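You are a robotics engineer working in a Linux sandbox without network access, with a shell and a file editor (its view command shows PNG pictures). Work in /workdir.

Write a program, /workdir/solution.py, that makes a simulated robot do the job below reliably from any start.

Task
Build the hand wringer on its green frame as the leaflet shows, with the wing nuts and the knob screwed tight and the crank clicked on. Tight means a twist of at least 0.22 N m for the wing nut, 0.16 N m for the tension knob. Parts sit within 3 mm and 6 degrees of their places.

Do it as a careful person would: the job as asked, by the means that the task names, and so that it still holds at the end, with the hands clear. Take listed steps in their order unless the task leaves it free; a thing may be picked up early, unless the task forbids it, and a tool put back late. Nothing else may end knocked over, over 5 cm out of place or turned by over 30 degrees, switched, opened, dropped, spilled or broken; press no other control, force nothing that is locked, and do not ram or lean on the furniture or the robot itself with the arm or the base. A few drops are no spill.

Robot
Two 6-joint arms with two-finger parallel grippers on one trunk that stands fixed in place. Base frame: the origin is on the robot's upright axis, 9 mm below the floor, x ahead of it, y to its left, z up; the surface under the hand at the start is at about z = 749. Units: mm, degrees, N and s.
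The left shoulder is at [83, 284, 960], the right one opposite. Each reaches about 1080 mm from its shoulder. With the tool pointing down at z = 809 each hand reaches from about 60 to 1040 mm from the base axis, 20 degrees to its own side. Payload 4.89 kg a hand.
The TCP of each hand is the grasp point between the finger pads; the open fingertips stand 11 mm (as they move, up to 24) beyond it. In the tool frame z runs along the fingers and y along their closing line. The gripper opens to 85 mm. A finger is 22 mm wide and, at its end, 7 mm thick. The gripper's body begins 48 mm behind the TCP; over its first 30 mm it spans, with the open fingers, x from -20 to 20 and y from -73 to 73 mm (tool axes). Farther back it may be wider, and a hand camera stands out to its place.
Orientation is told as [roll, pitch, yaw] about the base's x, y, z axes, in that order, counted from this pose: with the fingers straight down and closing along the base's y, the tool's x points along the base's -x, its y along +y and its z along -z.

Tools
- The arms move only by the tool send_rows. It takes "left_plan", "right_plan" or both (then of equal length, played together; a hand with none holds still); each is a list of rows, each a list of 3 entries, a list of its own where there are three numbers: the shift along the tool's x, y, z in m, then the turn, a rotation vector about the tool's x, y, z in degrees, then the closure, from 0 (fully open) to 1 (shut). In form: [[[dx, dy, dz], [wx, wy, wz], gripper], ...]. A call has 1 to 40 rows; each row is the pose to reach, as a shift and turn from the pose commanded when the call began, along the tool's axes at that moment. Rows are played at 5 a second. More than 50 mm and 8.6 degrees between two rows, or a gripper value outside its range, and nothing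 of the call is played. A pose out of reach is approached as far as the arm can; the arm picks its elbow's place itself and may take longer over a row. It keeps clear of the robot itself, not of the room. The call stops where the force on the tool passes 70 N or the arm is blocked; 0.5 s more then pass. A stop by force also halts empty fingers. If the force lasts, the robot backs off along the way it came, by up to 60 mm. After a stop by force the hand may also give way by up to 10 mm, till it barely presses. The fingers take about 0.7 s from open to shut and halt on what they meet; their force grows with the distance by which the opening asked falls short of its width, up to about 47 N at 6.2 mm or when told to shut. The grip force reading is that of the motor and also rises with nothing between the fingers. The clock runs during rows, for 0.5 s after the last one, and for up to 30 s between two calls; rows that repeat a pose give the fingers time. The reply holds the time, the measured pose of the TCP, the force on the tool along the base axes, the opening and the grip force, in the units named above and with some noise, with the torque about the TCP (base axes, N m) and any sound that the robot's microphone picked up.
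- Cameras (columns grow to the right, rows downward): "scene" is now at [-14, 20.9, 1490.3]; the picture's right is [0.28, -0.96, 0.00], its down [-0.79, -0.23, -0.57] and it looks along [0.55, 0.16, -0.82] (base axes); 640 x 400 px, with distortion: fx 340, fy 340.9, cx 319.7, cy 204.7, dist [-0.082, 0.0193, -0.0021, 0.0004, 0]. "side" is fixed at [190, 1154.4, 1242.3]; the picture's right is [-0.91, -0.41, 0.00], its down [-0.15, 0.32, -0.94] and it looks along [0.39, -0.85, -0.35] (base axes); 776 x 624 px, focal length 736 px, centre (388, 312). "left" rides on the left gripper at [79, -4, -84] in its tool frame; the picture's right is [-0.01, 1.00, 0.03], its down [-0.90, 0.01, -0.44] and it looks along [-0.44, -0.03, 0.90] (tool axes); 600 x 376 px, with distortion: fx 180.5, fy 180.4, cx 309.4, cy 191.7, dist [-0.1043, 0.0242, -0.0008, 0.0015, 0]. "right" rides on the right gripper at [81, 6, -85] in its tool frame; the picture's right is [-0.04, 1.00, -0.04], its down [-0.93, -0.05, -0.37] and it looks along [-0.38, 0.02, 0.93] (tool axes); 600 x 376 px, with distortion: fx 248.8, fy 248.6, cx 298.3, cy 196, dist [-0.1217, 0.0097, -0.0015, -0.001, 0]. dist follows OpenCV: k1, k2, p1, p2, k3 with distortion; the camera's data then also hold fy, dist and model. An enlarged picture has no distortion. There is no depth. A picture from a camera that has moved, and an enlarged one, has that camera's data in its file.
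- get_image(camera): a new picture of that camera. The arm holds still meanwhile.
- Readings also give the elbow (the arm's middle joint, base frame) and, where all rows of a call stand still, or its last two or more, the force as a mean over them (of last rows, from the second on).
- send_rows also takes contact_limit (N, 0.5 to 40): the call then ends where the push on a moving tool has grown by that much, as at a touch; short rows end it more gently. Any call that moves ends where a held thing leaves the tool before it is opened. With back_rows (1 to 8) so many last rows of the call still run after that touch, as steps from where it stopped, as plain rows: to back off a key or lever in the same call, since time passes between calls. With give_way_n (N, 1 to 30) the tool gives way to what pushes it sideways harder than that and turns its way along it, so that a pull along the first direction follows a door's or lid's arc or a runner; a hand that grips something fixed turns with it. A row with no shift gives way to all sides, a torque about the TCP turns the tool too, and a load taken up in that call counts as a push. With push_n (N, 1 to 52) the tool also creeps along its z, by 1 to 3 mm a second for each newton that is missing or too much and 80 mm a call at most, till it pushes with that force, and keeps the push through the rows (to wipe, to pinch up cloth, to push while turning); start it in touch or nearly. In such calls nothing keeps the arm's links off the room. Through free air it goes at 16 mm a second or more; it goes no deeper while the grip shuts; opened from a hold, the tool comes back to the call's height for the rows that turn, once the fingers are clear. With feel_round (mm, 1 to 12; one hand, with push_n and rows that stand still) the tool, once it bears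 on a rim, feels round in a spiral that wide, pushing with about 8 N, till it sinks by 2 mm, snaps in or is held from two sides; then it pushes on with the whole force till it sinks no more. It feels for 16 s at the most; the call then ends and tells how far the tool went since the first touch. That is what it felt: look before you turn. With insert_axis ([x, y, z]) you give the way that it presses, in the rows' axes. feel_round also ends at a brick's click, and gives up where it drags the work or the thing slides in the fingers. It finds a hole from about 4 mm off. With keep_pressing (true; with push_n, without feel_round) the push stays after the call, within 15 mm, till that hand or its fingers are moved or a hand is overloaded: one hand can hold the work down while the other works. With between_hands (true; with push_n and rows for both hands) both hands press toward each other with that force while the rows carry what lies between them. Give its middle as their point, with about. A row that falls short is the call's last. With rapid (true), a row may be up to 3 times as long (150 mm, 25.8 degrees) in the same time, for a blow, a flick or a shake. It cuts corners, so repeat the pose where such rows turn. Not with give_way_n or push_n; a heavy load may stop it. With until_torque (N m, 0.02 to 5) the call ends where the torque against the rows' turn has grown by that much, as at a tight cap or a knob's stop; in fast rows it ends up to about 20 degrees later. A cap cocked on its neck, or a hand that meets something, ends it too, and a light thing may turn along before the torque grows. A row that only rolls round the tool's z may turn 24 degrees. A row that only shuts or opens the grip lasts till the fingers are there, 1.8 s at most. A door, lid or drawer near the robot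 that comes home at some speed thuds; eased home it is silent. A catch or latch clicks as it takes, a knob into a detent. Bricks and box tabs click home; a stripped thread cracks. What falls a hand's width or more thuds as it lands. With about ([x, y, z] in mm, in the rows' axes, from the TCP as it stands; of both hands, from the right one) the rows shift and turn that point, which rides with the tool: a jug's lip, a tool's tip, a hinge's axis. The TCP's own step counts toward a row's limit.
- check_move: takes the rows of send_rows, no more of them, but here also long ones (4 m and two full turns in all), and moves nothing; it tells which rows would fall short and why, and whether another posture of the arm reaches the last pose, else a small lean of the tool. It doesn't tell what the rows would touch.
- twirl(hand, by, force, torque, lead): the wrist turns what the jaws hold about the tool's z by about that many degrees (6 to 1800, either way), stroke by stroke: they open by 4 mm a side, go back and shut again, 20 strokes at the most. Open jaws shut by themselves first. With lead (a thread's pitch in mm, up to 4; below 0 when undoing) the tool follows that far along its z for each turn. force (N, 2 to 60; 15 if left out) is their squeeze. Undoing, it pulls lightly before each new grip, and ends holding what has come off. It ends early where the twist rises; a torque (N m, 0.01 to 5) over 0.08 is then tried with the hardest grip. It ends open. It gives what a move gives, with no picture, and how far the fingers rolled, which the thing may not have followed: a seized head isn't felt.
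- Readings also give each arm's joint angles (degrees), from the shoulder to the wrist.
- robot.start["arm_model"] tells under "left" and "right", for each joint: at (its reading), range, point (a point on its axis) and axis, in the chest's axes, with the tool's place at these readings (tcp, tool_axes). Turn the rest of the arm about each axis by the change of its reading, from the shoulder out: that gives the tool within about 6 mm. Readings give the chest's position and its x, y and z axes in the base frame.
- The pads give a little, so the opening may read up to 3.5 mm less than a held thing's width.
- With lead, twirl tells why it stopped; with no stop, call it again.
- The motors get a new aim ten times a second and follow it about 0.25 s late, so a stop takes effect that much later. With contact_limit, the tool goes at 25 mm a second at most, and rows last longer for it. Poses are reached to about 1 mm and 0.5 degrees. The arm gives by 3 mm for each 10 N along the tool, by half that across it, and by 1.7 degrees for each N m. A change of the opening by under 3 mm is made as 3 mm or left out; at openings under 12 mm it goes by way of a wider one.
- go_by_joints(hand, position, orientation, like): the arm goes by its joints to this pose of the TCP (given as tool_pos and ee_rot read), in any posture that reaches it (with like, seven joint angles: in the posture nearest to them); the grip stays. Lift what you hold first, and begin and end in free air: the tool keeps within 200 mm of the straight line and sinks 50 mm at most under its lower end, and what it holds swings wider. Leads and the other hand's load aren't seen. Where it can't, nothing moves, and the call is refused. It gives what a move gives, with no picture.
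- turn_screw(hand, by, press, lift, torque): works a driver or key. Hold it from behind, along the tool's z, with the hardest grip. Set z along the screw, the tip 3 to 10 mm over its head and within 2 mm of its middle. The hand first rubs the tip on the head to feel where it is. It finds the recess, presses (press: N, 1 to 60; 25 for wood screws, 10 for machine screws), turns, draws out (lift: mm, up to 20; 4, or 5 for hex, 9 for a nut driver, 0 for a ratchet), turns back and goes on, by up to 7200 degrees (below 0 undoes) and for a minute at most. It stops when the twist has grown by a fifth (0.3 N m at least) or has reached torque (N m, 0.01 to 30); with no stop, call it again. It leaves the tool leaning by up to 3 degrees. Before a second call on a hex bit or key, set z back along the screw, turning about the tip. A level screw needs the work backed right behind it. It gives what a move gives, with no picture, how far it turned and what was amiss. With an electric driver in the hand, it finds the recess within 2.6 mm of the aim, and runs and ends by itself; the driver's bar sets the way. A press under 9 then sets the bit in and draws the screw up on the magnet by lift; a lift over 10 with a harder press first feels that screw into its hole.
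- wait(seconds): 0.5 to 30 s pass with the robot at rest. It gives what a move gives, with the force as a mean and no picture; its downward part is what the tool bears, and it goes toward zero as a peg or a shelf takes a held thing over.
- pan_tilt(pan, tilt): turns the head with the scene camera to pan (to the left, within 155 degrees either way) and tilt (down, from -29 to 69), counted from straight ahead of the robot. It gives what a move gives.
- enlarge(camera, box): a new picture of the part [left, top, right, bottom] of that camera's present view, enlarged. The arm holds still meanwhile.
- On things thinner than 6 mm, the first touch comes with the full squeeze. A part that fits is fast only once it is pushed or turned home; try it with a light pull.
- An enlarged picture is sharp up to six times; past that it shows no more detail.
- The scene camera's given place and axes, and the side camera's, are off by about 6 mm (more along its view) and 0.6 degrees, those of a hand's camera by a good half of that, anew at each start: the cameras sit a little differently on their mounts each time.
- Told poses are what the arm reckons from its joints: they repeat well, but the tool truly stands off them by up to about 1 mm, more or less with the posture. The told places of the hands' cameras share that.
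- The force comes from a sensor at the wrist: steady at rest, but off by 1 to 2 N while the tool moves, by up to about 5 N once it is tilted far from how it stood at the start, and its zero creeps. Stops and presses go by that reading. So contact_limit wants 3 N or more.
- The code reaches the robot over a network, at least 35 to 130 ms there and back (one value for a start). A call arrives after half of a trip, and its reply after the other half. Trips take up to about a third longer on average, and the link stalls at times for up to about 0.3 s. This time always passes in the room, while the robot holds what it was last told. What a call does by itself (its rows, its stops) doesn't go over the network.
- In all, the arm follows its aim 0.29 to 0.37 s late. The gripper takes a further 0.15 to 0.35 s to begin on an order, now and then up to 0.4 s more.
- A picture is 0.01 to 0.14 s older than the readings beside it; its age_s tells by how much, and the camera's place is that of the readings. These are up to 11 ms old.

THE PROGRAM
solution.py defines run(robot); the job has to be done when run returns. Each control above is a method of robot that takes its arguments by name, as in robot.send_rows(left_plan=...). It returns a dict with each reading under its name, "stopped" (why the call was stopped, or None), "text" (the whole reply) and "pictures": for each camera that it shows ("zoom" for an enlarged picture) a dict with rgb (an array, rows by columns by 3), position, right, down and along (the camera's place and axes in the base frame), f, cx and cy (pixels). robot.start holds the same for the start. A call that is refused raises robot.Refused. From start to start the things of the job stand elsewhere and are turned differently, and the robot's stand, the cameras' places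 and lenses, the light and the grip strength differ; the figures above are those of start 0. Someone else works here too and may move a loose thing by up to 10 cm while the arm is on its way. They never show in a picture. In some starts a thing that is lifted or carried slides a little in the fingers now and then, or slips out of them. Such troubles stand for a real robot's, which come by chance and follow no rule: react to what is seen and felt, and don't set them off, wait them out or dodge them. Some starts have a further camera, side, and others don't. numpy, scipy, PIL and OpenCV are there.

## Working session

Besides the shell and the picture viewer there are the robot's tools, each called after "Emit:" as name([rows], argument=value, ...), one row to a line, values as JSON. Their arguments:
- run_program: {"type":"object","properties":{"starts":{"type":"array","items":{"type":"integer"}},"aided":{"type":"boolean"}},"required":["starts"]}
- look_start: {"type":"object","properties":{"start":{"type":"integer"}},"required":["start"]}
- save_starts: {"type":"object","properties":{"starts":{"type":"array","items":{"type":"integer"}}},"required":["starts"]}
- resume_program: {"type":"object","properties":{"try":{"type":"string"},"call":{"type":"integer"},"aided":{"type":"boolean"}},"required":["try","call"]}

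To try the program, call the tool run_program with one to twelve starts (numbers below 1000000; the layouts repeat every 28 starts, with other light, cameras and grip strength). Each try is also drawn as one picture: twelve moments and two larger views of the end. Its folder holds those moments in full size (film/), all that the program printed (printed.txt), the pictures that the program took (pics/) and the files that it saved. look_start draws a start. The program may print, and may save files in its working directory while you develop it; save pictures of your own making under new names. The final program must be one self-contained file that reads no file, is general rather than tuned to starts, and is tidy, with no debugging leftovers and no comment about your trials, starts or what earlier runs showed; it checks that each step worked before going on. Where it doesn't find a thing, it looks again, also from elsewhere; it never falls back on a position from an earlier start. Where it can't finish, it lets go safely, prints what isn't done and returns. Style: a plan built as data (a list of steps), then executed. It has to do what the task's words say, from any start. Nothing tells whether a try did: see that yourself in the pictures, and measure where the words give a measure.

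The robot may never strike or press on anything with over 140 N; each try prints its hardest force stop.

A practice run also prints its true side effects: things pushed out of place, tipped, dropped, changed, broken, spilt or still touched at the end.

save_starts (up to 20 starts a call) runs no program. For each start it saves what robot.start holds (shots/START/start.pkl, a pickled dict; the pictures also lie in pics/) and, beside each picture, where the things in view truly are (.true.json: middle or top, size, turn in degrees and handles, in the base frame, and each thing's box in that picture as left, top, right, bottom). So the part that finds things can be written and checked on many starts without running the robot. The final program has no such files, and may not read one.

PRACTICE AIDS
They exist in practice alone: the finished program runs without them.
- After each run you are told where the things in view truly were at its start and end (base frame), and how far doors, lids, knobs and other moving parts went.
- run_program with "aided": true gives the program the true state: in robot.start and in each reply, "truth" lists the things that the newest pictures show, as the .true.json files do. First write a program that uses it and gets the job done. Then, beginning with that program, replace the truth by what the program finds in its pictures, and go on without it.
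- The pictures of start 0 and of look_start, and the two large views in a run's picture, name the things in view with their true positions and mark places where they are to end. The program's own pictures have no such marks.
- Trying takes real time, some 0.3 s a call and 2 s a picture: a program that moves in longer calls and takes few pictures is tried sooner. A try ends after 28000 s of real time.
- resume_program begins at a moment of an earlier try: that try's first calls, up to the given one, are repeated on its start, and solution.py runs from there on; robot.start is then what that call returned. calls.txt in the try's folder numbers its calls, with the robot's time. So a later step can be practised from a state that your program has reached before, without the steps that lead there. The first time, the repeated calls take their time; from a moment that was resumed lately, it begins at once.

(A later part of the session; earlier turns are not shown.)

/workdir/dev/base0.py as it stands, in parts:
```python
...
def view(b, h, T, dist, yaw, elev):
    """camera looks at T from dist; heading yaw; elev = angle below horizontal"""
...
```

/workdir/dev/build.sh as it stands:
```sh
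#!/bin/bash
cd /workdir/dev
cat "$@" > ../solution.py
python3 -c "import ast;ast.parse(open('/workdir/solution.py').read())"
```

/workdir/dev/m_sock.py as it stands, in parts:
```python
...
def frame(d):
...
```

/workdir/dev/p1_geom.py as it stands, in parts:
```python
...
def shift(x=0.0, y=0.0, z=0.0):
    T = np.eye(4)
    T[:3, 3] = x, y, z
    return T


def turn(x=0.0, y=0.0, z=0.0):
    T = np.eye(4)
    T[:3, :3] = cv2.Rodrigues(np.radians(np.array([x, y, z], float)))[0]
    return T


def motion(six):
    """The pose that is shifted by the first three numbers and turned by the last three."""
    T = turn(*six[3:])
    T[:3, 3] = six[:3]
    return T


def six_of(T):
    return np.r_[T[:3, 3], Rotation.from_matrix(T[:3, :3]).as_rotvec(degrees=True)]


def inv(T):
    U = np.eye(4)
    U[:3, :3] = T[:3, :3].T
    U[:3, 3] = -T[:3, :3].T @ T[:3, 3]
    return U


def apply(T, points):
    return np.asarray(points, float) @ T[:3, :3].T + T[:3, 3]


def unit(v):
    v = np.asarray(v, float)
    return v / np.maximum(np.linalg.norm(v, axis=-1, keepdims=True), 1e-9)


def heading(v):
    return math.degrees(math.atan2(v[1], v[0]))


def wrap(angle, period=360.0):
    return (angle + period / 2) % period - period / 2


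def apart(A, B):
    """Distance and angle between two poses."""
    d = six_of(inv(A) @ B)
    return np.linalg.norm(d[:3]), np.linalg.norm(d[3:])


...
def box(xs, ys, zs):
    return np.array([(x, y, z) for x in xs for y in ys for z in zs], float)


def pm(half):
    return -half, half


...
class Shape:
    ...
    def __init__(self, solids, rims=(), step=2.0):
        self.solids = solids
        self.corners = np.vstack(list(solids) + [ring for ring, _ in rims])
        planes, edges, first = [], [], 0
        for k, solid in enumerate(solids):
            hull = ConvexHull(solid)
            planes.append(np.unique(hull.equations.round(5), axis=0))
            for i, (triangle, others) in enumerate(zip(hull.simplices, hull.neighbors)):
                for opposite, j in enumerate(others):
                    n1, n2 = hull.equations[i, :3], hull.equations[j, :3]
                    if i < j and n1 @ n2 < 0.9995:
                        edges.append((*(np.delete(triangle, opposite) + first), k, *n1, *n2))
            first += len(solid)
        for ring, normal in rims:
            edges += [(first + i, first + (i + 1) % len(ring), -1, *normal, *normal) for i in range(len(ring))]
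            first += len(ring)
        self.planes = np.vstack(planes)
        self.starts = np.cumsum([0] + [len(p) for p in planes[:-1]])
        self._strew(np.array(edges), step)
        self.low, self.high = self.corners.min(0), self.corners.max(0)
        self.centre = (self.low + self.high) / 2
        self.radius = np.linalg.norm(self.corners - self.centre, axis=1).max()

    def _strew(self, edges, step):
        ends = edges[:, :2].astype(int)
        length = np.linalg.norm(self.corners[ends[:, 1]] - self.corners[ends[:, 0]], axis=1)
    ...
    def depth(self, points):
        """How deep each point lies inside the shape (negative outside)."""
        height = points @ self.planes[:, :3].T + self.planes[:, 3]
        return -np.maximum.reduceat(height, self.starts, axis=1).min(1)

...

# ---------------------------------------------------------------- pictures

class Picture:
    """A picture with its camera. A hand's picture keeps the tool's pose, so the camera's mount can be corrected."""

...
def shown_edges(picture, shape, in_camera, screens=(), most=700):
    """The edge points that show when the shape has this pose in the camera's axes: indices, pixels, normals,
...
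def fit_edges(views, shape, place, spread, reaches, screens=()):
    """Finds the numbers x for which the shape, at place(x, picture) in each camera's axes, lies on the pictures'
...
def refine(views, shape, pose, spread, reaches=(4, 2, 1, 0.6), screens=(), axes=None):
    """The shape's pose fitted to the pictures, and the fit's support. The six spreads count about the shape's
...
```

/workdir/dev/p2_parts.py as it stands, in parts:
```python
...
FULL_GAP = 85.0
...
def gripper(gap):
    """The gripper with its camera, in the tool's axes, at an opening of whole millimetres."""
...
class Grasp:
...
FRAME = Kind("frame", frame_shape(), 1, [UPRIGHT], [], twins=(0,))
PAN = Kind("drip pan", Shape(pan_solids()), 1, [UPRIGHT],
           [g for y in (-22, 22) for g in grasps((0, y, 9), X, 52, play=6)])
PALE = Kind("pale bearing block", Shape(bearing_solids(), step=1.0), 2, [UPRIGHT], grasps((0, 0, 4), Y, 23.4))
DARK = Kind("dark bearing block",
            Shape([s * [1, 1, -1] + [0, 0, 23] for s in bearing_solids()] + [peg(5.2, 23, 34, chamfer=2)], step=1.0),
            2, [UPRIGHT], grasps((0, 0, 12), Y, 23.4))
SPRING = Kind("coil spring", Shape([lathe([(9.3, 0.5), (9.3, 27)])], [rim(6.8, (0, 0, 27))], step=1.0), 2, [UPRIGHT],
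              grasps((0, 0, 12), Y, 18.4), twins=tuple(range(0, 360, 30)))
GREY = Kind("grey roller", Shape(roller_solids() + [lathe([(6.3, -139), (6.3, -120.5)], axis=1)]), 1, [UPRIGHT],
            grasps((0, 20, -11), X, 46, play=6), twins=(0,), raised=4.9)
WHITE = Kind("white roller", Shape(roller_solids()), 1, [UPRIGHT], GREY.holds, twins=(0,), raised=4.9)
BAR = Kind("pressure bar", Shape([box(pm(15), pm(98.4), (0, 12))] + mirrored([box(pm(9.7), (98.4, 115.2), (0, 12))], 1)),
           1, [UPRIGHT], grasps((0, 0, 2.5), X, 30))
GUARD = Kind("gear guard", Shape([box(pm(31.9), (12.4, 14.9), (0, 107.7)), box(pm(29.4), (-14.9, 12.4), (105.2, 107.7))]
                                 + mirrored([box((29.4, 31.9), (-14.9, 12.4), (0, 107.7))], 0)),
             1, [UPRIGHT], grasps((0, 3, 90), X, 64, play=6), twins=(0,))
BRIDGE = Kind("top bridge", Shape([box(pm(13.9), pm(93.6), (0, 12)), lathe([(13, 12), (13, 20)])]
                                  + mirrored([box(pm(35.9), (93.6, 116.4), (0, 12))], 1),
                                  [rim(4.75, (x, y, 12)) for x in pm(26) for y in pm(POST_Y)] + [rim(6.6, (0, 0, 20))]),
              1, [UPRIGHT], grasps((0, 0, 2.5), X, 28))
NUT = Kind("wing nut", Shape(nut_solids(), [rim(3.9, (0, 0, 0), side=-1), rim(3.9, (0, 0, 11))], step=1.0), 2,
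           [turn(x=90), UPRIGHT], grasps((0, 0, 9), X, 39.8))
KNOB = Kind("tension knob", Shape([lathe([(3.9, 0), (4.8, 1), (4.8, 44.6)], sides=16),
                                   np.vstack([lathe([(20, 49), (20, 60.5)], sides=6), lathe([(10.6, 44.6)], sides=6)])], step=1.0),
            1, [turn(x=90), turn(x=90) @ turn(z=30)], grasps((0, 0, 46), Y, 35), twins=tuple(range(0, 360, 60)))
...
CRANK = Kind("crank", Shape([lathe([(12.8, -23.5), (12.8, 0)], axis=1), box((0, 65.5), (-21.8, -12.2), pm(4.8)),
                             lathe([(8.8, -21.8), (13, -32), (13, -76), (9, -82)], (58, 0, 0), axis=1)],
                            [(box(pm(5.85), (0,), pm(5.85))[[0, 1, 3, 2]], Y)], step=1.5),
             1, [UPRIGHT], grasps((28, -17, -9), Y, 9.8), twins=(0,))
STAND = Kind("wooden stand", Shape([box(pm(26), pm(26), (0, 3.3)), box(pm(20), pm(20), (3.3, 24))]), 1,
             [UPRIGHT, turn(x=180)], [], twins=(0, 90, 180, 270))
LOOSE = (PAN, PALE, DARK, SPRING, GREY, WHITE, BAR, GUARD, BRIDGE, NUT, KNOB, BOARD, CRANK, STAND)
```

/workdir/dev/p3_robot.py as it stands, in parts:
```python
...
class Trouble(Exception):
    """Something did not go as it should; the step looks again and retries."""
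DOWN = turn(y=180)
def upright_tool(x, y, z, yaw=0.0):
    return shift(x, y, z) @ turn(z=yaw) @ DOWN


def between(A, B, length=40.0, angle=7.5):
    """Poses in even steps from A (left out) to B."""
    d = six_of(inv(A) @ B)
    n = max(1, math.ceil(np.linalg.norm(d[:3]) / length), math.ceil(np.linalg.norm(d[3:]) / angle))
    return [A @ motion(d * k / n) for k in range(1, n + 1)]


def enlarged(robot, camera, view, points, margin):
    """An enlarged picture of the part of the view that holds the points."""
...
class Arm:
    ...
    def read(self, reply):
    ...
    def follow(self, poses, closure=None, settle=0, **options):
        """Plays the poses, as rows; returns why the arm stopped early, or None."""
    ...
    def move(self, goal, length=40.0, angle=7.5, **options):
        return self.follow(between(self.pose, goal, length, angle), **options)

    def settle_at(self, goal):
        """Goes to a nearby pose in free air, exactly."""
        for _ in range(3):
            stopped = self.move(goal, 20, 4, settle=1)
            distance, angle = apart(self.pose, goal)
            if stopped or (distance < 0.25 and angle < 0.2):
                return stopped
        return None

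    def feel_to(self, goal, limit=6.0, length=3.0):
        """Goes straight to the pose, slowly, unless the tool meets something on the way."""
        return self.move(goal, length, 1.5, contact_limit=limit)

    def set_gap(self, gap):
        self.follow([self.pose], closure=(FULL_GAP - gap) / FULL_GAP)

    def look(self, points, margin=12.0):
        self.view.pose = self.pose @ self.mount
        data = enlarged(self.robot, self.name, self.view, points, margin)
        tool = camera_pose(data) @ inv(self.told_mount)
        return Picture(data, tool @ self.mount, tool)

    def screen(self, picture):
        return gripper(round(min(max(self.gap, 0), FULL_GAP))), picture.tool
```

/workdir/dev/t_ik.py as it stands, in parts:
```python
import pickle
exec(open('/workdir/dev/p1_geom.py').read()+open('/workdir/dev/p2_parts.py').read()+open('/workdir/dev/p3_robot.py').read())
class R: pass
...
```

```bash
cd /workdir/dev && python3 - <<'EOF'
s=open('p1_geom.py').read()
s=s.replace("""        self.radius = np.linalg.norm(self.corners - self.centre, axis=1).max()
""","""        self.radius = np.linalg.norm(self.corners - self.centre, axis=1).max()
        skin = np.vstack([self.corners, self.points])
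        self.skin = skin[np.unique(np.round(skin / 4), axis=0, return_index=True)[1]]
""")
s=s.replace("""

# ---------------------------------------------------------------- pictures
""","""

def distance(shape, pose, other, other_pose, limit):
    \"\"\"About how far two shapes are apart, up to the limit; negative where they overlap.\"\"\"
    T = inv(other_pose) @ pose
    if np.linalg.norm(apply(T, shape.centre) - other.centre) < shape.radius + other.radius + limit:
        for a, b, U in ((shape, other, T), (other, shape, inv(T))):
            points = apply(U, a.skin)
            points = points[((points > b.low - limit) & (points < b.high + limit)).all(1)]
            if len(points):
                limit = min(limit, -b.depth(points).max())
    return limit


# ---------------------------------------------------------------- pictures
""")
open('p1_geom.py','w').write(s)
s=open('p3_robot.py').read()
s=s.replace("""            distance, angle = apart(self.pose, goal)
            if stopped or (distance < 0.25 and angle < 0.2):""","""            off, angle = apart(self.pose, goal)
            if stopped or (off < 0.25 and angle < 0.2):""")
open('p3_robot.py','w').write(s)
EOF
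cat > p5_world.py <<'EOF'


# ---------------------------------------------------------------- what stands where, and the ways between

@dataclass(eq=False)
class Thing:
    kind: Kind
    pose: np.ndarray
    state: str = "loose"      # or "held", "fitted", "fixed"

    @property
    def corners(self):
        return apply(self.pose, self.kind.shape.corners)

    @property
    def centre(self):
        return apply(self.pose, self.kind.shape.centre)


@dataclass
class Load:
    thing: Thing
    grasp: Grasp
    pose: np.ndarray          # of the thing, in the tool's axes


def lifted(pose, height):
    return shift(z=height) @ pose


def backed(tool, length):
    return tool @ shift(z=-length)


def lean_and_yaw(tool):
    """The tool's orientation as a lean from straight down, after a turn about the upright."""
    axis = np.cross(-Z, tool[:3, 2])
    lean = unit(axis) * math.degrees(math.atan2(np.linalg.norm(axis), -tool[2, 2]))
    return lean, heading(-(turn(*-lean) @ tool)[:3, 0])


class World:
    LINK_RADIUS = 47.0

    def __init__(self, robot):
        self.robot = robot
        self.arms = [Arm(robot, "left"), Arm(robot, "right")]
        self.things = []
        self.frame = None

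    @property
    def table(self):
        return self.frame.pose[2, 3]

    def screens(self, picture, arm=None, but=None):
        """What may hide a thing in this picture."""
        near = [(t.kind.shape, t.pose) for t in self.things if t is not but and t.state != "held"]
        return near + ([arm.screen(picture)] if arm else [])

    def clearance(self, arm, tool, gap, load=None, skip=(), limit=25.0, floor=True):
        """How far the hand, its arm and its load keep from everything, up to the limit; None if out of reach."""
        posture = arm.posture(tool)
        if posture is None:
            return None
        links = posture[2]
        bodies = [(gripper(round(gap)), tool)] + ([(load.thing.kind.shape, tool @ load.pose)] if load else [])
        if floor:
            limit = min(limit, min(apply(T, s.corners)[:, 2].min() for s, T in bodies) - self.table)
        limit = min(limit, links[:, 2].min() - self.LINK_RADIUS - self.table)
        for thing in self.things:
            if thing.state != "held" and thing not in skip and not (load and thing is load.thing):
                for shape, pose in bodies:
                    limit = distance(shape, pose, thing.kind.shape, thing.pose, limit)
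                near = links[np.linalg.norm(links - thing.centre, axis=1) < thing.kind.shape.radius + 80]
                if len(near):
                    skin = apply(thing.pose, thing.kind.shape.skin[::3])
                    limit = min(limit, np.linalg.norm(near[:, None] - skin, axis=2).min() - self.LINK_RADIUS,
                                -thing.kind.shape.depth(apply(inv(thing.pose), near)).max() + 25)
        return limit

    def is_clear(self, arm, tools, gap, margin, **more):
        for tool in tools:
            room = self.clearance(arm, tool, gap, limit=margin, **more)
            if room is None or room < margin:
                return False
        return True

    def sweep(self, arm, A, B, height):
        """Up from A to the height, across to over B and down; the wrist keeps away from its stop."""
        (lean_a, yaw_a), (lean_b, yaw_b) = lean_and_yaw(A), lean_and_yaw(B)
        ends = [arm.posture(T) for T in (A, B)]
        yaw_a, yaw_b = (yaw if end is None else end[0] + end[1] + wrap(yaw - end[0] - end[1])
                        for yaw, end in zip((yaw_a, yaw_b), ends))
        a, b = np.r_[A[:2, 3], height, lean_a, yaw_a], np.r_[B[:2, 3], height, lean_b, yaw_b]
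        n = max(1, math.ceil(np.linalg.norm((b - a)[:3]) / 40),
                math.ceil((np.linalg.norm(lean_b - lean_a) + abs(yaw_b - yaw_a)) / 8))
        across = [shift(*v[:3]) @ turn(*v[3:6]) @ turn(z=v[6]) @ DOWN for v in np.linspace(a, b, n + 1)]
        rise = between(A, across[0]) if height > A[2, 3] + 0.5 else []
        sink = between(across[-1], B) if height > B[2, 3] + 0.5 else []
        return rise, across[1:], sink

    def route(self, arm, A, B, gap, load=None, detour=True):
        """A low, clear way for the tool from A to B, or None."""
        if arm.posture(B) is None:
            return None
        room = [self.clearance(arm, T, gap, load) for T in (A, B)]
        room = [-99 if r is None else min(r - 1.5, 12) for r in room]
        low = max(A[2, 3], B[2, 3])
        for height in np.arange(low, max(low + 1, self.table + 480), 30):
            rise, across, sink = self.sweep(arm, A, B, height)
            margin = min(18, max(room)) if len(across) > 2 else min(room)
            halves = [T for a, b in zip(across[:-1], across[1:]) for T in between(a, b, 21, 4.2)] + across[:1]
            spins = [p[1] for p in map(arm.posture, across) if p]
            if (np.abs(np.diff(spins)) < 60).all() and self.is_clear(arm, halves, gap, margin, load=load) \
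                    and (room[0] == -99 or self.is_clear(arm, rise, gap, room[0], load=load)) \
                    and self.is_clear(arm, sink, gap, room[1], load=load):
                return rise + across + sink
        for reach, aside in ((470, 250), (400, 60), (560, 480)) if detour else ():
            via = upright_tool(reach, arm.side * aside, self.table + 350)
            first = self.route(arm, A, via, gap, load, False)
            second = first and self.route(arm, via, B, gap, load, False)
            if second:
                return first + second
        return None

    def park_pose(self, arm):
        return upright_tool(330, arm.side * 740, self.table + 380, arm.side * 45)

    def go(self, arm, goal, gap=None, slow=False):
        """Takes the tool to the goal, with the other arm out of the way."""
        other = self.arms[1 - self.arms.index(arm)]
        if goal is not None and apart(other.pose, self.park_pose(other))[0] > 20:
            self.go(other, None)
        goal = self.park_pose(arm) if goal is None else goal
        way = self.route(arm, arm.pose, goal, max(arm.gap, gap or 0, 0), arm.load)
        if way is None:
            raise Trouble("no clear way for the %s arm" % arm.name)
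        if slow:
            way = [T for a, b in zip([arm.pose] + way, way) for T in between(a, b, 25, 5)]
        stopped = arm.follow(way, None if gap is None else (FULL_GAP - gap) / FULL_GAP)
        if stopped or apart(arm.pose, goal)[0] > 12:
            raise Trouble("the %s arm did not get there: %s" % (arm.name, stopped))

    def viewpoints(self, arm, target, length, leans=(0, 18, 36), margin=25):
        """The tool's poses from which its camera, at that length, has the target well clear of the fingers."""
        aim = arm.mount[:3, 3] + length * np.array([-0.26, 0, 0.966])
        ahead = heading(target - arm.shoulder)
        found = []
        for yaw in sorted(range(-150, 151, 30), key=abs):
            for lean in leans:
                tool = shift(*target) @ turn(z=ahead + yaw) @ turn(y=-lean) @ DOWN @ shift(*-aim)
                if self.is_clear(arm, [tool], FULL_GAP, margin):
                    found.append(tool)
        return found

    def calibrate(self):
        """Finds the frame exactly, and how each hand's camera truly sits, from views of the frame all round."""
        views = []
        for arm in self.arms:
            choice, tools = self.viewpoints(arm, self.frame.centre, 390), []
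            while choice and len(tools) < 4:
                def spread(T):
                    turns = np.array([U[:3, :3] for U in tools + [T]])
                    d = turns - turns.mean(0)
                    return np.linalg.det(np.einsum("kij,kil->jl", d, d) + 0.01 * np.eye(3))
                tools.append(choice.pop(int(np.argmax([round(spread(T), 9) for T in choice]))))
            for tool in sorted(tools, key=lambda T: arm.side * arm.posture(T)[1]):
                try:
                    self.go(arm, tool, FULL_GAP)
                except Trouble:
                    continue
                arm.follow([arm.pose])
                picture = arm.look(self.frame.corners)
                pose, support = refine([picture], FRAME.shape, self.frame.pose, (8, 8, 8, 0.3, 0.3, 2),
                                       (10, 7, 4, 2, 1), [arm.screen(picture)])
                say("frame view", arm.name, support, six_of(pose))
                if support > 0.45:
                    self.frame.pose = upright(pose)
                    views.append((picture, arm))
        if len(views) < 3:
            raise Trouble("the frame does not show well enough")
        hand = {id(picture): self.arms.index(arm) for picture, arm in views}
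        start = self.frame.pose

        def frame_pose(x):
            return start @ motion(np.r_[x[:3], 0, 0, x[3]])

        def mount(x, k):
            return self.arms[k].told_mount @ motion(x[4 + 6 * k:10 + 6 * k])
        x, errors, support = fit_edges(
            [picture for picture, _ in views], FRAME.shape,
            lambda x, p: inv(p.tool @ mount(x, hand[id(p)])) @ frame_pose(x),
            [8, 8, 8, 2] + [3, 3, 3, 0.4, 0.4, 0.4] * 2, (7, 5, 3, 2, 1.2, 0.8))
        self.frame.pose = frame_pose(x)
        for k, arm in enumerate(self.arms):
            arm.mount = mount(x, k)
        say("calibrated", x, errors, support, six_of(self.frame.pose))


def upright(pose):
    return shift(*pose[:3, 3]) @ turn(z=heading(pose[:3, 0]))
EOF
cat > x_dev.py <<'EOF'

# ---- dev helpers
import pickle, os, time
from PIL import Image
np.set_printoptions(precision=2, suppress=True, linewidth=200)
def say(*a):
    print(*[round(float(v),2) if isinstance(v,(float,np.floating)) else v for v in a], flush=True)
def draw(p, items, scale=1, rot=True):
    im=cv2.resize(p.rgb,None,fx=scale,fy=scale,interpolation=cv2.INTER_CUBIC).copy()
    for shape,T in items:
        idx,uv,n,o=shown_edges(p,shape,inv(p.pose)@T,most=1500)
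        for q,oo in zip(uv,o):
            q=(q+0.5)*scale-0.5
            cv2.circle(im,(int(q[0]*16),int(q[1]*16)),10,(255,0,255) if oo else (0,255,255),-1,cv2.LINE_AA,4)
    return np.ascontiguousarray(im[::-1,::-1] if rot else im)
_n=[0]
def dbg(name,p,items=()):
    _n[0]+=1
    Image.fromarray(draw(p,items,rot=p.tool is not None)).save(f'd{_n[0]:03d}_{name.replace(" ","_")}.png')
def save_state(w,name):
    st=dict(things=[(t.kind.name,t.pose,t.state) for t in w.things],arms=[(a.mount,a.told_mount,a.closure,None if a.load is None else (w.things.index(a.load.thing),a.load.grasp.pose,a.load.grasp.width,a.load.pose),dict(rgb=a.view.rgb,f=a.view.f[0],fy=a.view.f[1],cx=a.view.centre[0],cy=a.view.centre[1],dist=a.view.dist)) for a in w.arms],n=w.robot._n)
    pickle.dump(st,open(f'state_{name}.pkl','wb')); say('STATE',name,'call',w.robot._n)
def load_state(robot,path,start,cls=None):
    st=pickle.load(open(path,'rb'))
    class Fake:
        def __getattr__(s,k): return getattr(robot,k)
    f=Fake(); f.start=pickle.load(open(f'/workdir/shots/{start}/start.pkl','rb'))
    w=(cls or World)(f); w.robot=robot
    K={k.name:k for k in globals().values() if isinstance(k,Kind)}
    w.things=[Thing(K[n],p,s) for n,p,s in st['things']]; w.frame=[t for t in w.things if t.kind is FRAME][0]
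    rep=robot.wait(seconds=0.5)
    for a,(m,tm,c,l,v) in zip(w.arms,st['arms']):
        a.robot=robot; a.mount,a.told_mount,a.closure=m,tm,c; a.read(rep)
        a.view=Picture(v,np.eye(4))
        if l: a.load=Load(w.things[l[0]],Grasp(l[1],l[2]),l[3])
    return w
def side(w,pts,name,cam='side',margin=20,items=()):
    v=Picture(w.robot.get_image(camera=cam)['pictures'][cam]) if not hasattr(w,'_v'+cam) else getattr(w,'_v'+cam)
    setattr(w,'_v'+cam,v)
    dbg(name,Picture(enlarged(w.robot,cam,v,pts,margin)),items)
EOF
cat > x_exp1.py <<'EOF'

FLAT=(5,5,0.3,0.05,0.05,8)
def pick(w,arm,thing,g):
    sh=thing.kind.shape
    back=90 if sh.radius<70 else 170
    w.go(arm,backed(thing.pose@g.pose,back),g.opening); arm.follow([arm.pose])
    p=arm.look(thing.corners)
    old=thing.pose
    thing.pose,su=refine([p],sh,thing.pose,FLAT,(4,3,2,1,.6),w.screens(p,arm,thing))
    say('pick',thing.kind.name,arm.name,'support',su,six_of(inv(old)@thing.pose)); dbg('pick '+thing.kind.name,p,[(sh,thing.pose)])
    T=thing.pose@g.pose
    arm.settle_at(backed(T,35)); st=arm.feel_to(T,8,5)
    say(' at grasp',st,six_of(inv(T)@arm.pose),arm.force)
    arm.set_gap(0); say(' gap',arm.gap,g.width,arm.reply[arm.name+'_finger_force'],arm.force)
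    arm.load=Load(thing,g,inv(g.pose)); thing.state='held'
    arm.move(lifted(arm.pose,50),20); say(' lifted',arm.gap,arm.force,arm.torque)
def inhand(w,arm,name,seat=None):
    L=arm.load; sh=L.thing.kind.shape
    pts=apply(arm.pose@L.pose,sh.corners)
    if seat is not None: pts=np.vstack([pts,seat])
    p=arm.look(pts,15)
    pose,su=refine([p],sh,p.tool@L.pose,(3,.5,3,.5,3,.5),(3,2,1,.6),[arm.screen(p)],axes=p.tool)
    L.pose=inv(p.tool)@pose
    fr,su2=refine([p],FRAME.shape,w.frame.pose,(1,1,1,.05,.05,.1),(2,1,.6),w.screens(p,arm,w.frame)+[(sh,pose)])
    say(' inhand',su,six_of(L.pose@L.grasp.pose),'frame',su2,six_of(inv(w.frame.pose)@fr)); dbg(name,p,[(sh,pose),(FRAME.shape,fr)])
    return fr
def fit(w,kind,seat,entry,feat):
    best=None
    for arm in w.arms:
        for thing in [t for t in w.things if t.kind is kind and t.state=='loose']:
            for g in kind.holds:
              for tt in (kind.twins if kind is SPRING else (0,)):
                P=thing.pose@turn(z=tt); T=P@g.pose
                c=w.clearance(arm,T,g.opening,skip=[thing],floor=False,limit=10)
                if c is None or c<2 or not w.is_clear(arm,[backed(T,k) for k in (30,60,90,130,170)],g.opening,2,skip=[thing]): continue
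                for tw in kind.twins if kind is not SPRING else (0,180):
                    S=w.frame.pose@seat@turn(z=tw); low=None
                    for h in np.arange(entry+40,-.1,-2):
                        if not w.is_clear(arm,[lifted(S,h)@g.pose],g.width+8,1.5,skip=[thing]): break
                        low=h
                    if low is None or low>entry-10: continue
                    cost=low*3-c+abs(arm.posture(T)[1])/30+abs(arm.posture(lifted(S,low)@g.pose)[1])/20+(arm.side<0)*2
                    if best is None or cost<best[0]: best=(cost,arm,thing,g,tw,low,P)
    if best is None: say('NO WAY',kind.name); return
    _,arm,thing,g,tw,low,thing.pose=best; say('==',kind.name,arm.name,'release at',low)
    pick(w,arm,thing,g)
    seat=seat@turn(z=tw)
    w.go(arm,lifted(w.frame.pose@seat,entry+12)@inv(arm.load.pose)); arm.follow([arm.pose])
    fr=inhand(w,arm,'hover '+kind.name,apply(w.frame.pose,feat))
    at=lambda h:lifted(fr@seat,h)@inv(arm.load.pose)
    arm.settle_at(at(entry+5)); say(' hover',six_of(inv(at(entry+5))@arm.pose),arm.force)
    for h,l in ((entry-10,2),(low+4,4),(low-(1.5 if low==0 else 0),1.5)):
        if h>arm.pose[2,3]-at(0)[2,3]: continue
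        st=arm.feel_to(at(h),6,l); say(' down',h,st,six_of(inv(at(0))@arm.pose),arm.force,arm.torque)
        if st: break
    arm.set_gap(g.width+8); say(' open',arm.gap,arm.reply['text'].split('head pan')[-1][20:])
    thing.pose=w.frame.pose@seat; thing.state='fitted'; arm.load=None
    arm.move(lifted(arm.pose,entry+30-low),25)
    p=arm.look(thing.corners)
    pose,su=refine([p],kind.shape,thing.pose,(2,2,3,2,2,2),(3,2,1,.6),w.screens(p,arm,thing))
    say(' seated',su,six_of(inv(thing.pose)@pose)); dbg('seated '+kind.name,p,[(kind.shape,pose)])
def run(robot):
    w=World(robot)
    w.frame=Thing(FRAME,shift(623,215,747)@turn(z=-6),'fixed'); w.things=[w.frame]
    K={k.name:k for k in LOOSE}
    import json
    for t in json.load(open('/workdir/shots/0/pics/000_scene.true.json'))['things']:
        k=K[t['name']]; x,y,z=t['centre']
        yaw=t['yaw']+(0 if k in (GREY,WHITE,NUT) else 90)
        w.things.append(Thing(k,shift(x,y,749.4)@turn(z=yaw)@k.faces[0]))
    w.things.append(Thing(CRANK,shift(480.5,11.1,762.4)@turn(z=-4.2)))
    w.things.append(Thing(KNOB,motion(np.array([317,-16.8,768.9,12.8,89.1,.8]))))
    w.things.append(Thing(STAND,shift(374,-174,749.4)@turn(z=-13.4)))
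    w.calibrate(); save_state(w,'cal')
    tops=lambda y:box(pm(36),(y-5,y+5),(190,215))
    both=np.vstack([tops(105),tops(-105)])
    fit(w,PAN,shift(z=8),12,box(pm(30),pm(90),(8,)))
    for y in (105,-105): fit(w,PALE,shift(0,y,58),140,tops(y))
    save_state(w,'pale')
    fit(w,GREY,shift(z=82),128,both); fit(w,WHITE,shift(z=128),82,both)
    save_state(w,'rollers')
    for y in (105,-105): fit(w,DARK,shift(0,y,129),70,tops(y))
    for y in (105,-105): fit(w,SPRING,shift(0,y,152),46,tops(y))
    save_state(w,'springs')
    fit(w,BAR,shift(z=180),20,both); fit(w,GUARD,shift(0,132.8,50),106,tops(130)); fit(w,BRIDGE,shift(z=198),30,both)
    save_state(w,'bridge')
EOF
./build.sh p1_geom.py p2_parts.py p3_robot.py p5_world.py x_dev.py x_exp1.py
```

```text
(no output)
```

Emit:
run_program(starts=[0], aided=true)

```text
start 0: the program crashed; ended at 48 s after 25 calls; force stops 0; side effects: none; picture: runs/008_start0/film.png
truly, at the start (base frame, mm): drip pan middle [509.0, 210.0, 760.0], turned -100.0 degrees; pale bearing block middle [497.0, 344.0, 761.0], turned -136.0 degrees; dark bearing block middle [507.0, 478.0, 766.0], turned 172.0 degrees; coil spring middle [351.0, 46.0, 763.0], turned -152.0 degrees; feed board middle [596.0, -159.0, 755.0], turned -10.0 degrees; pale bearing block middle [546.0, 84.0, 761.0], turned 33.0 degrees; dark bearing block middle [657.0, -34.0, 766.0], turned 129.0 degrees; coil spring middle [432.0, 54.0, 763.0], turned -59.0 degrees; feed board middle [526.0, -272.0, 755.0], turned 21.0 degrees; grey roller middle [727.0, 588.0, 780.0], turned 103.0 degrees; white roller middle [699.0, 664.0, 780.0], turned 103.0 degrees; pressure bar middle [812.0, 331.0, 755.0], turned 156.0 degrees; top bridge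 middle [398.0, 227.0, 759.0], turned -95.0 degrees; gear guard middle [552.0, 415.0, 803.0], turned -83.0 degrees; wing nut middle [448.0, -109.0, 758.0], turned -13.0 degrees; wing nut middle [327.0, -303.0, 758.0], turned 42.0 degrees
truly, at the end (base frame, mm): drip pan middle [509.0, 210.0, 760.0], turned -100.0 degrees; pale bearing block middle [497.0, 344.0, 761.0], turned -136.0 degrees; dark bearing block middle [507.0, 478.0, 766.0], turned 172.0 degrees; coil spring middle [351.0, 46.0, 763.0], turned -152.0 degrees; feed board middle [596.0, -159.0, 755.0], turned -10.0 degrees; pale bearing block middle [546.0, 84.0, 761.0], turned 33.0 degrees; dark bearing block middle [657.0, -34.0, 766.0], turned 129.0 degrees; coil spring middle [432.0, 54.0, 763.0], turned -59.0 degrees; feed board middle [526.0, -272.0, 755.0], turned 21.0 degrees; grey roller middle [727.0, 588.0, 780.0], turned 103.0 degrees; white roller middle [699.0, 664.0, 780.0], turned 103.0 degrees; pressure bar middle [812.0, 331.0, 755.0], turned 156.0 degrees; top bridge middle [398.0, 227.0, 759.0], turned -95.0 degrees; gear guard middle [552.0, 415.0, 803.0], turned -83.0 degrees; wing nut middle [448.0, -109.0, 758.0], turned -13.0 degrees; wing nut middle [327.0, -303.0, 758.0], turned 42.0 degrees
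frame view left 0.0 [623. 215. 747.   0.   0.  -6.]
frame view left 0.0 [623. 215. 747.   0.   0.  -6.]
frame view left 0.0 [623. 215. 747.   0.   0.  -6.]
frame view left 0.0 [623. 215. 747.   0.   0.  -6.]
frame view right 0.0 [623. 215. 747.   0.   0.  -6.]
frame view right 0.0 [623. 215. 747.   0.   0.  -6.]
frame view right 0.0 [623. 215. 747.   0.   0.  -6.]
Traceback (most recent call last):
  File "solution.py", line 933, in run
    w.calibrate(); save_state(w,'cal')
    ~~~~~~~~~~~^^
  File "solution.py", line 799, in calibrate
    raise Trouble("the frame does not show well enough")
<run_path>.Trouble: the frame does not show well enough
```

```bash
cd /workdir; cat runs/008_start0/printed.txt | head -150
```

```text
frame view left 0.0 [623. 215. 747.   0.   0.  -6.]
frame view left 0.0 [623. 215. 747.   0.   0.  -6.]
frame view left 0.0 [623. 215. 747.   0.   0.  -6.]
frame view left 0.0 [623. 215. 747.   0.   0.  -6.]
frame view right 0.0 [623. 215. 747.   0.   0.  -6.]
frame view right 0.0 [623. 215. 747.   0.   0.  -6.]
frame view right 0.0 [623. 215. 747.   0.   0.  -6.]
Traceback (most recent call last):
  File "solution.py", line 933, in run
    w.calibrate(); save_state(w,'cal')
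    ~~~~~~~~~~~^^
  File "solution.py", line 799, in calibrate
    raise Trouble("the frame does not show well enough")
<run_path>.Trouble: the frame does not show well enough
```

```bash
cd /workdir; ls -la dev runs; cat dev/build.sh
```

```text
dev:
total 132
drwxr-xr-x 2 agent agent  4096 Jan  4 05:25 .
drwxr-xr-x 7 agent agent  4096 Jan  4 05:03 ..
-rw-r--r-- 1 agent agent  2960 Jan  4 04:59 base0.py
-rwxr-xr-x 1 agent agent   125 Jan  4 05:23 build.sh
-rw-r--r-- 1 agent agent   306 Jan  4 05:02 dump.py
-rw-r--r-- 1 agent agent 10520 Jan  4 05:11 frame_fit.pkl
-rw-r--r-- 1 agent agent  1753 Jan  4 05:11 m_frame.py
-rw-r--r-- 1 agent agent  1703 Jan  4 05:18 m_grip.py
-rw-r--r-- 1 agent agent  5631 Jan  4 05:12 m_parts.py
-rw-r--r-- 1 agent agent  1509 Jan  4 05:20 m_sock.py
-rw-r--r-- 1 agent agent  4558 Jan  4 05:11 meas.py
-rw-r--r-- 1 agent agent   677 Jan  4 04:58 mont.py
-rw-r--r-- 1 agent agent 14564 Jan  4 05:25 p1_geom.py
-rw-r--r-- 1 agent agent  8703 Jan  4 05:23 p2_parts.py
-rw-r--r-- 1 agent agent  6819 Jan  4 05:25 p3_robot.py
-rw-r--r-- 1 agent agent  9386 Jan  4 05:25 p5_world.py
-rw-r--r-- 1 agent agent   654 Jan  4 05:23 t_ik.py
-rw-r--r-- 1 agent agent   698 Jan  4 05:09 tri.py
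-rw-r--r-- 1 agent agent  2281 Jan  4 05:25 x_dev.py
-rw-r--r-- 1 agent agent  5005 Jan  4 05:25 x_exp1.py

runs:
total 32
drwxr-xr-x 8 agent agent 4096 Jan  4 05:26 .
drwxr-xr-x 7 agent agent 4096 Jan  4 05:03 ..
drwxr-xr-x 4 agent agent 4096 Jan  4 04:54 003_start0
drwxr-xr-x 4 agent agent 4096 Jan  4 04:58 004_start0
drwxr-xr-x 4 agent agent 4096 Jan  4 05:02 005_start0
drwxr-xr-x 4 agent agent 4096 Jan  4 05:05 006_start0
drwxr-xr-x 4 agent agent 4096 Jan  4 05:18 007_start3
drwxr-xr-x 4 agent agent 4096 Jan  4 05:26 008_start0
#!/bin/bash
cd /workdir/dev
cat "$@" > ../solution.py
python3 -c "import ast;ast.parse(open('/workdir/solution.py').read())"
```

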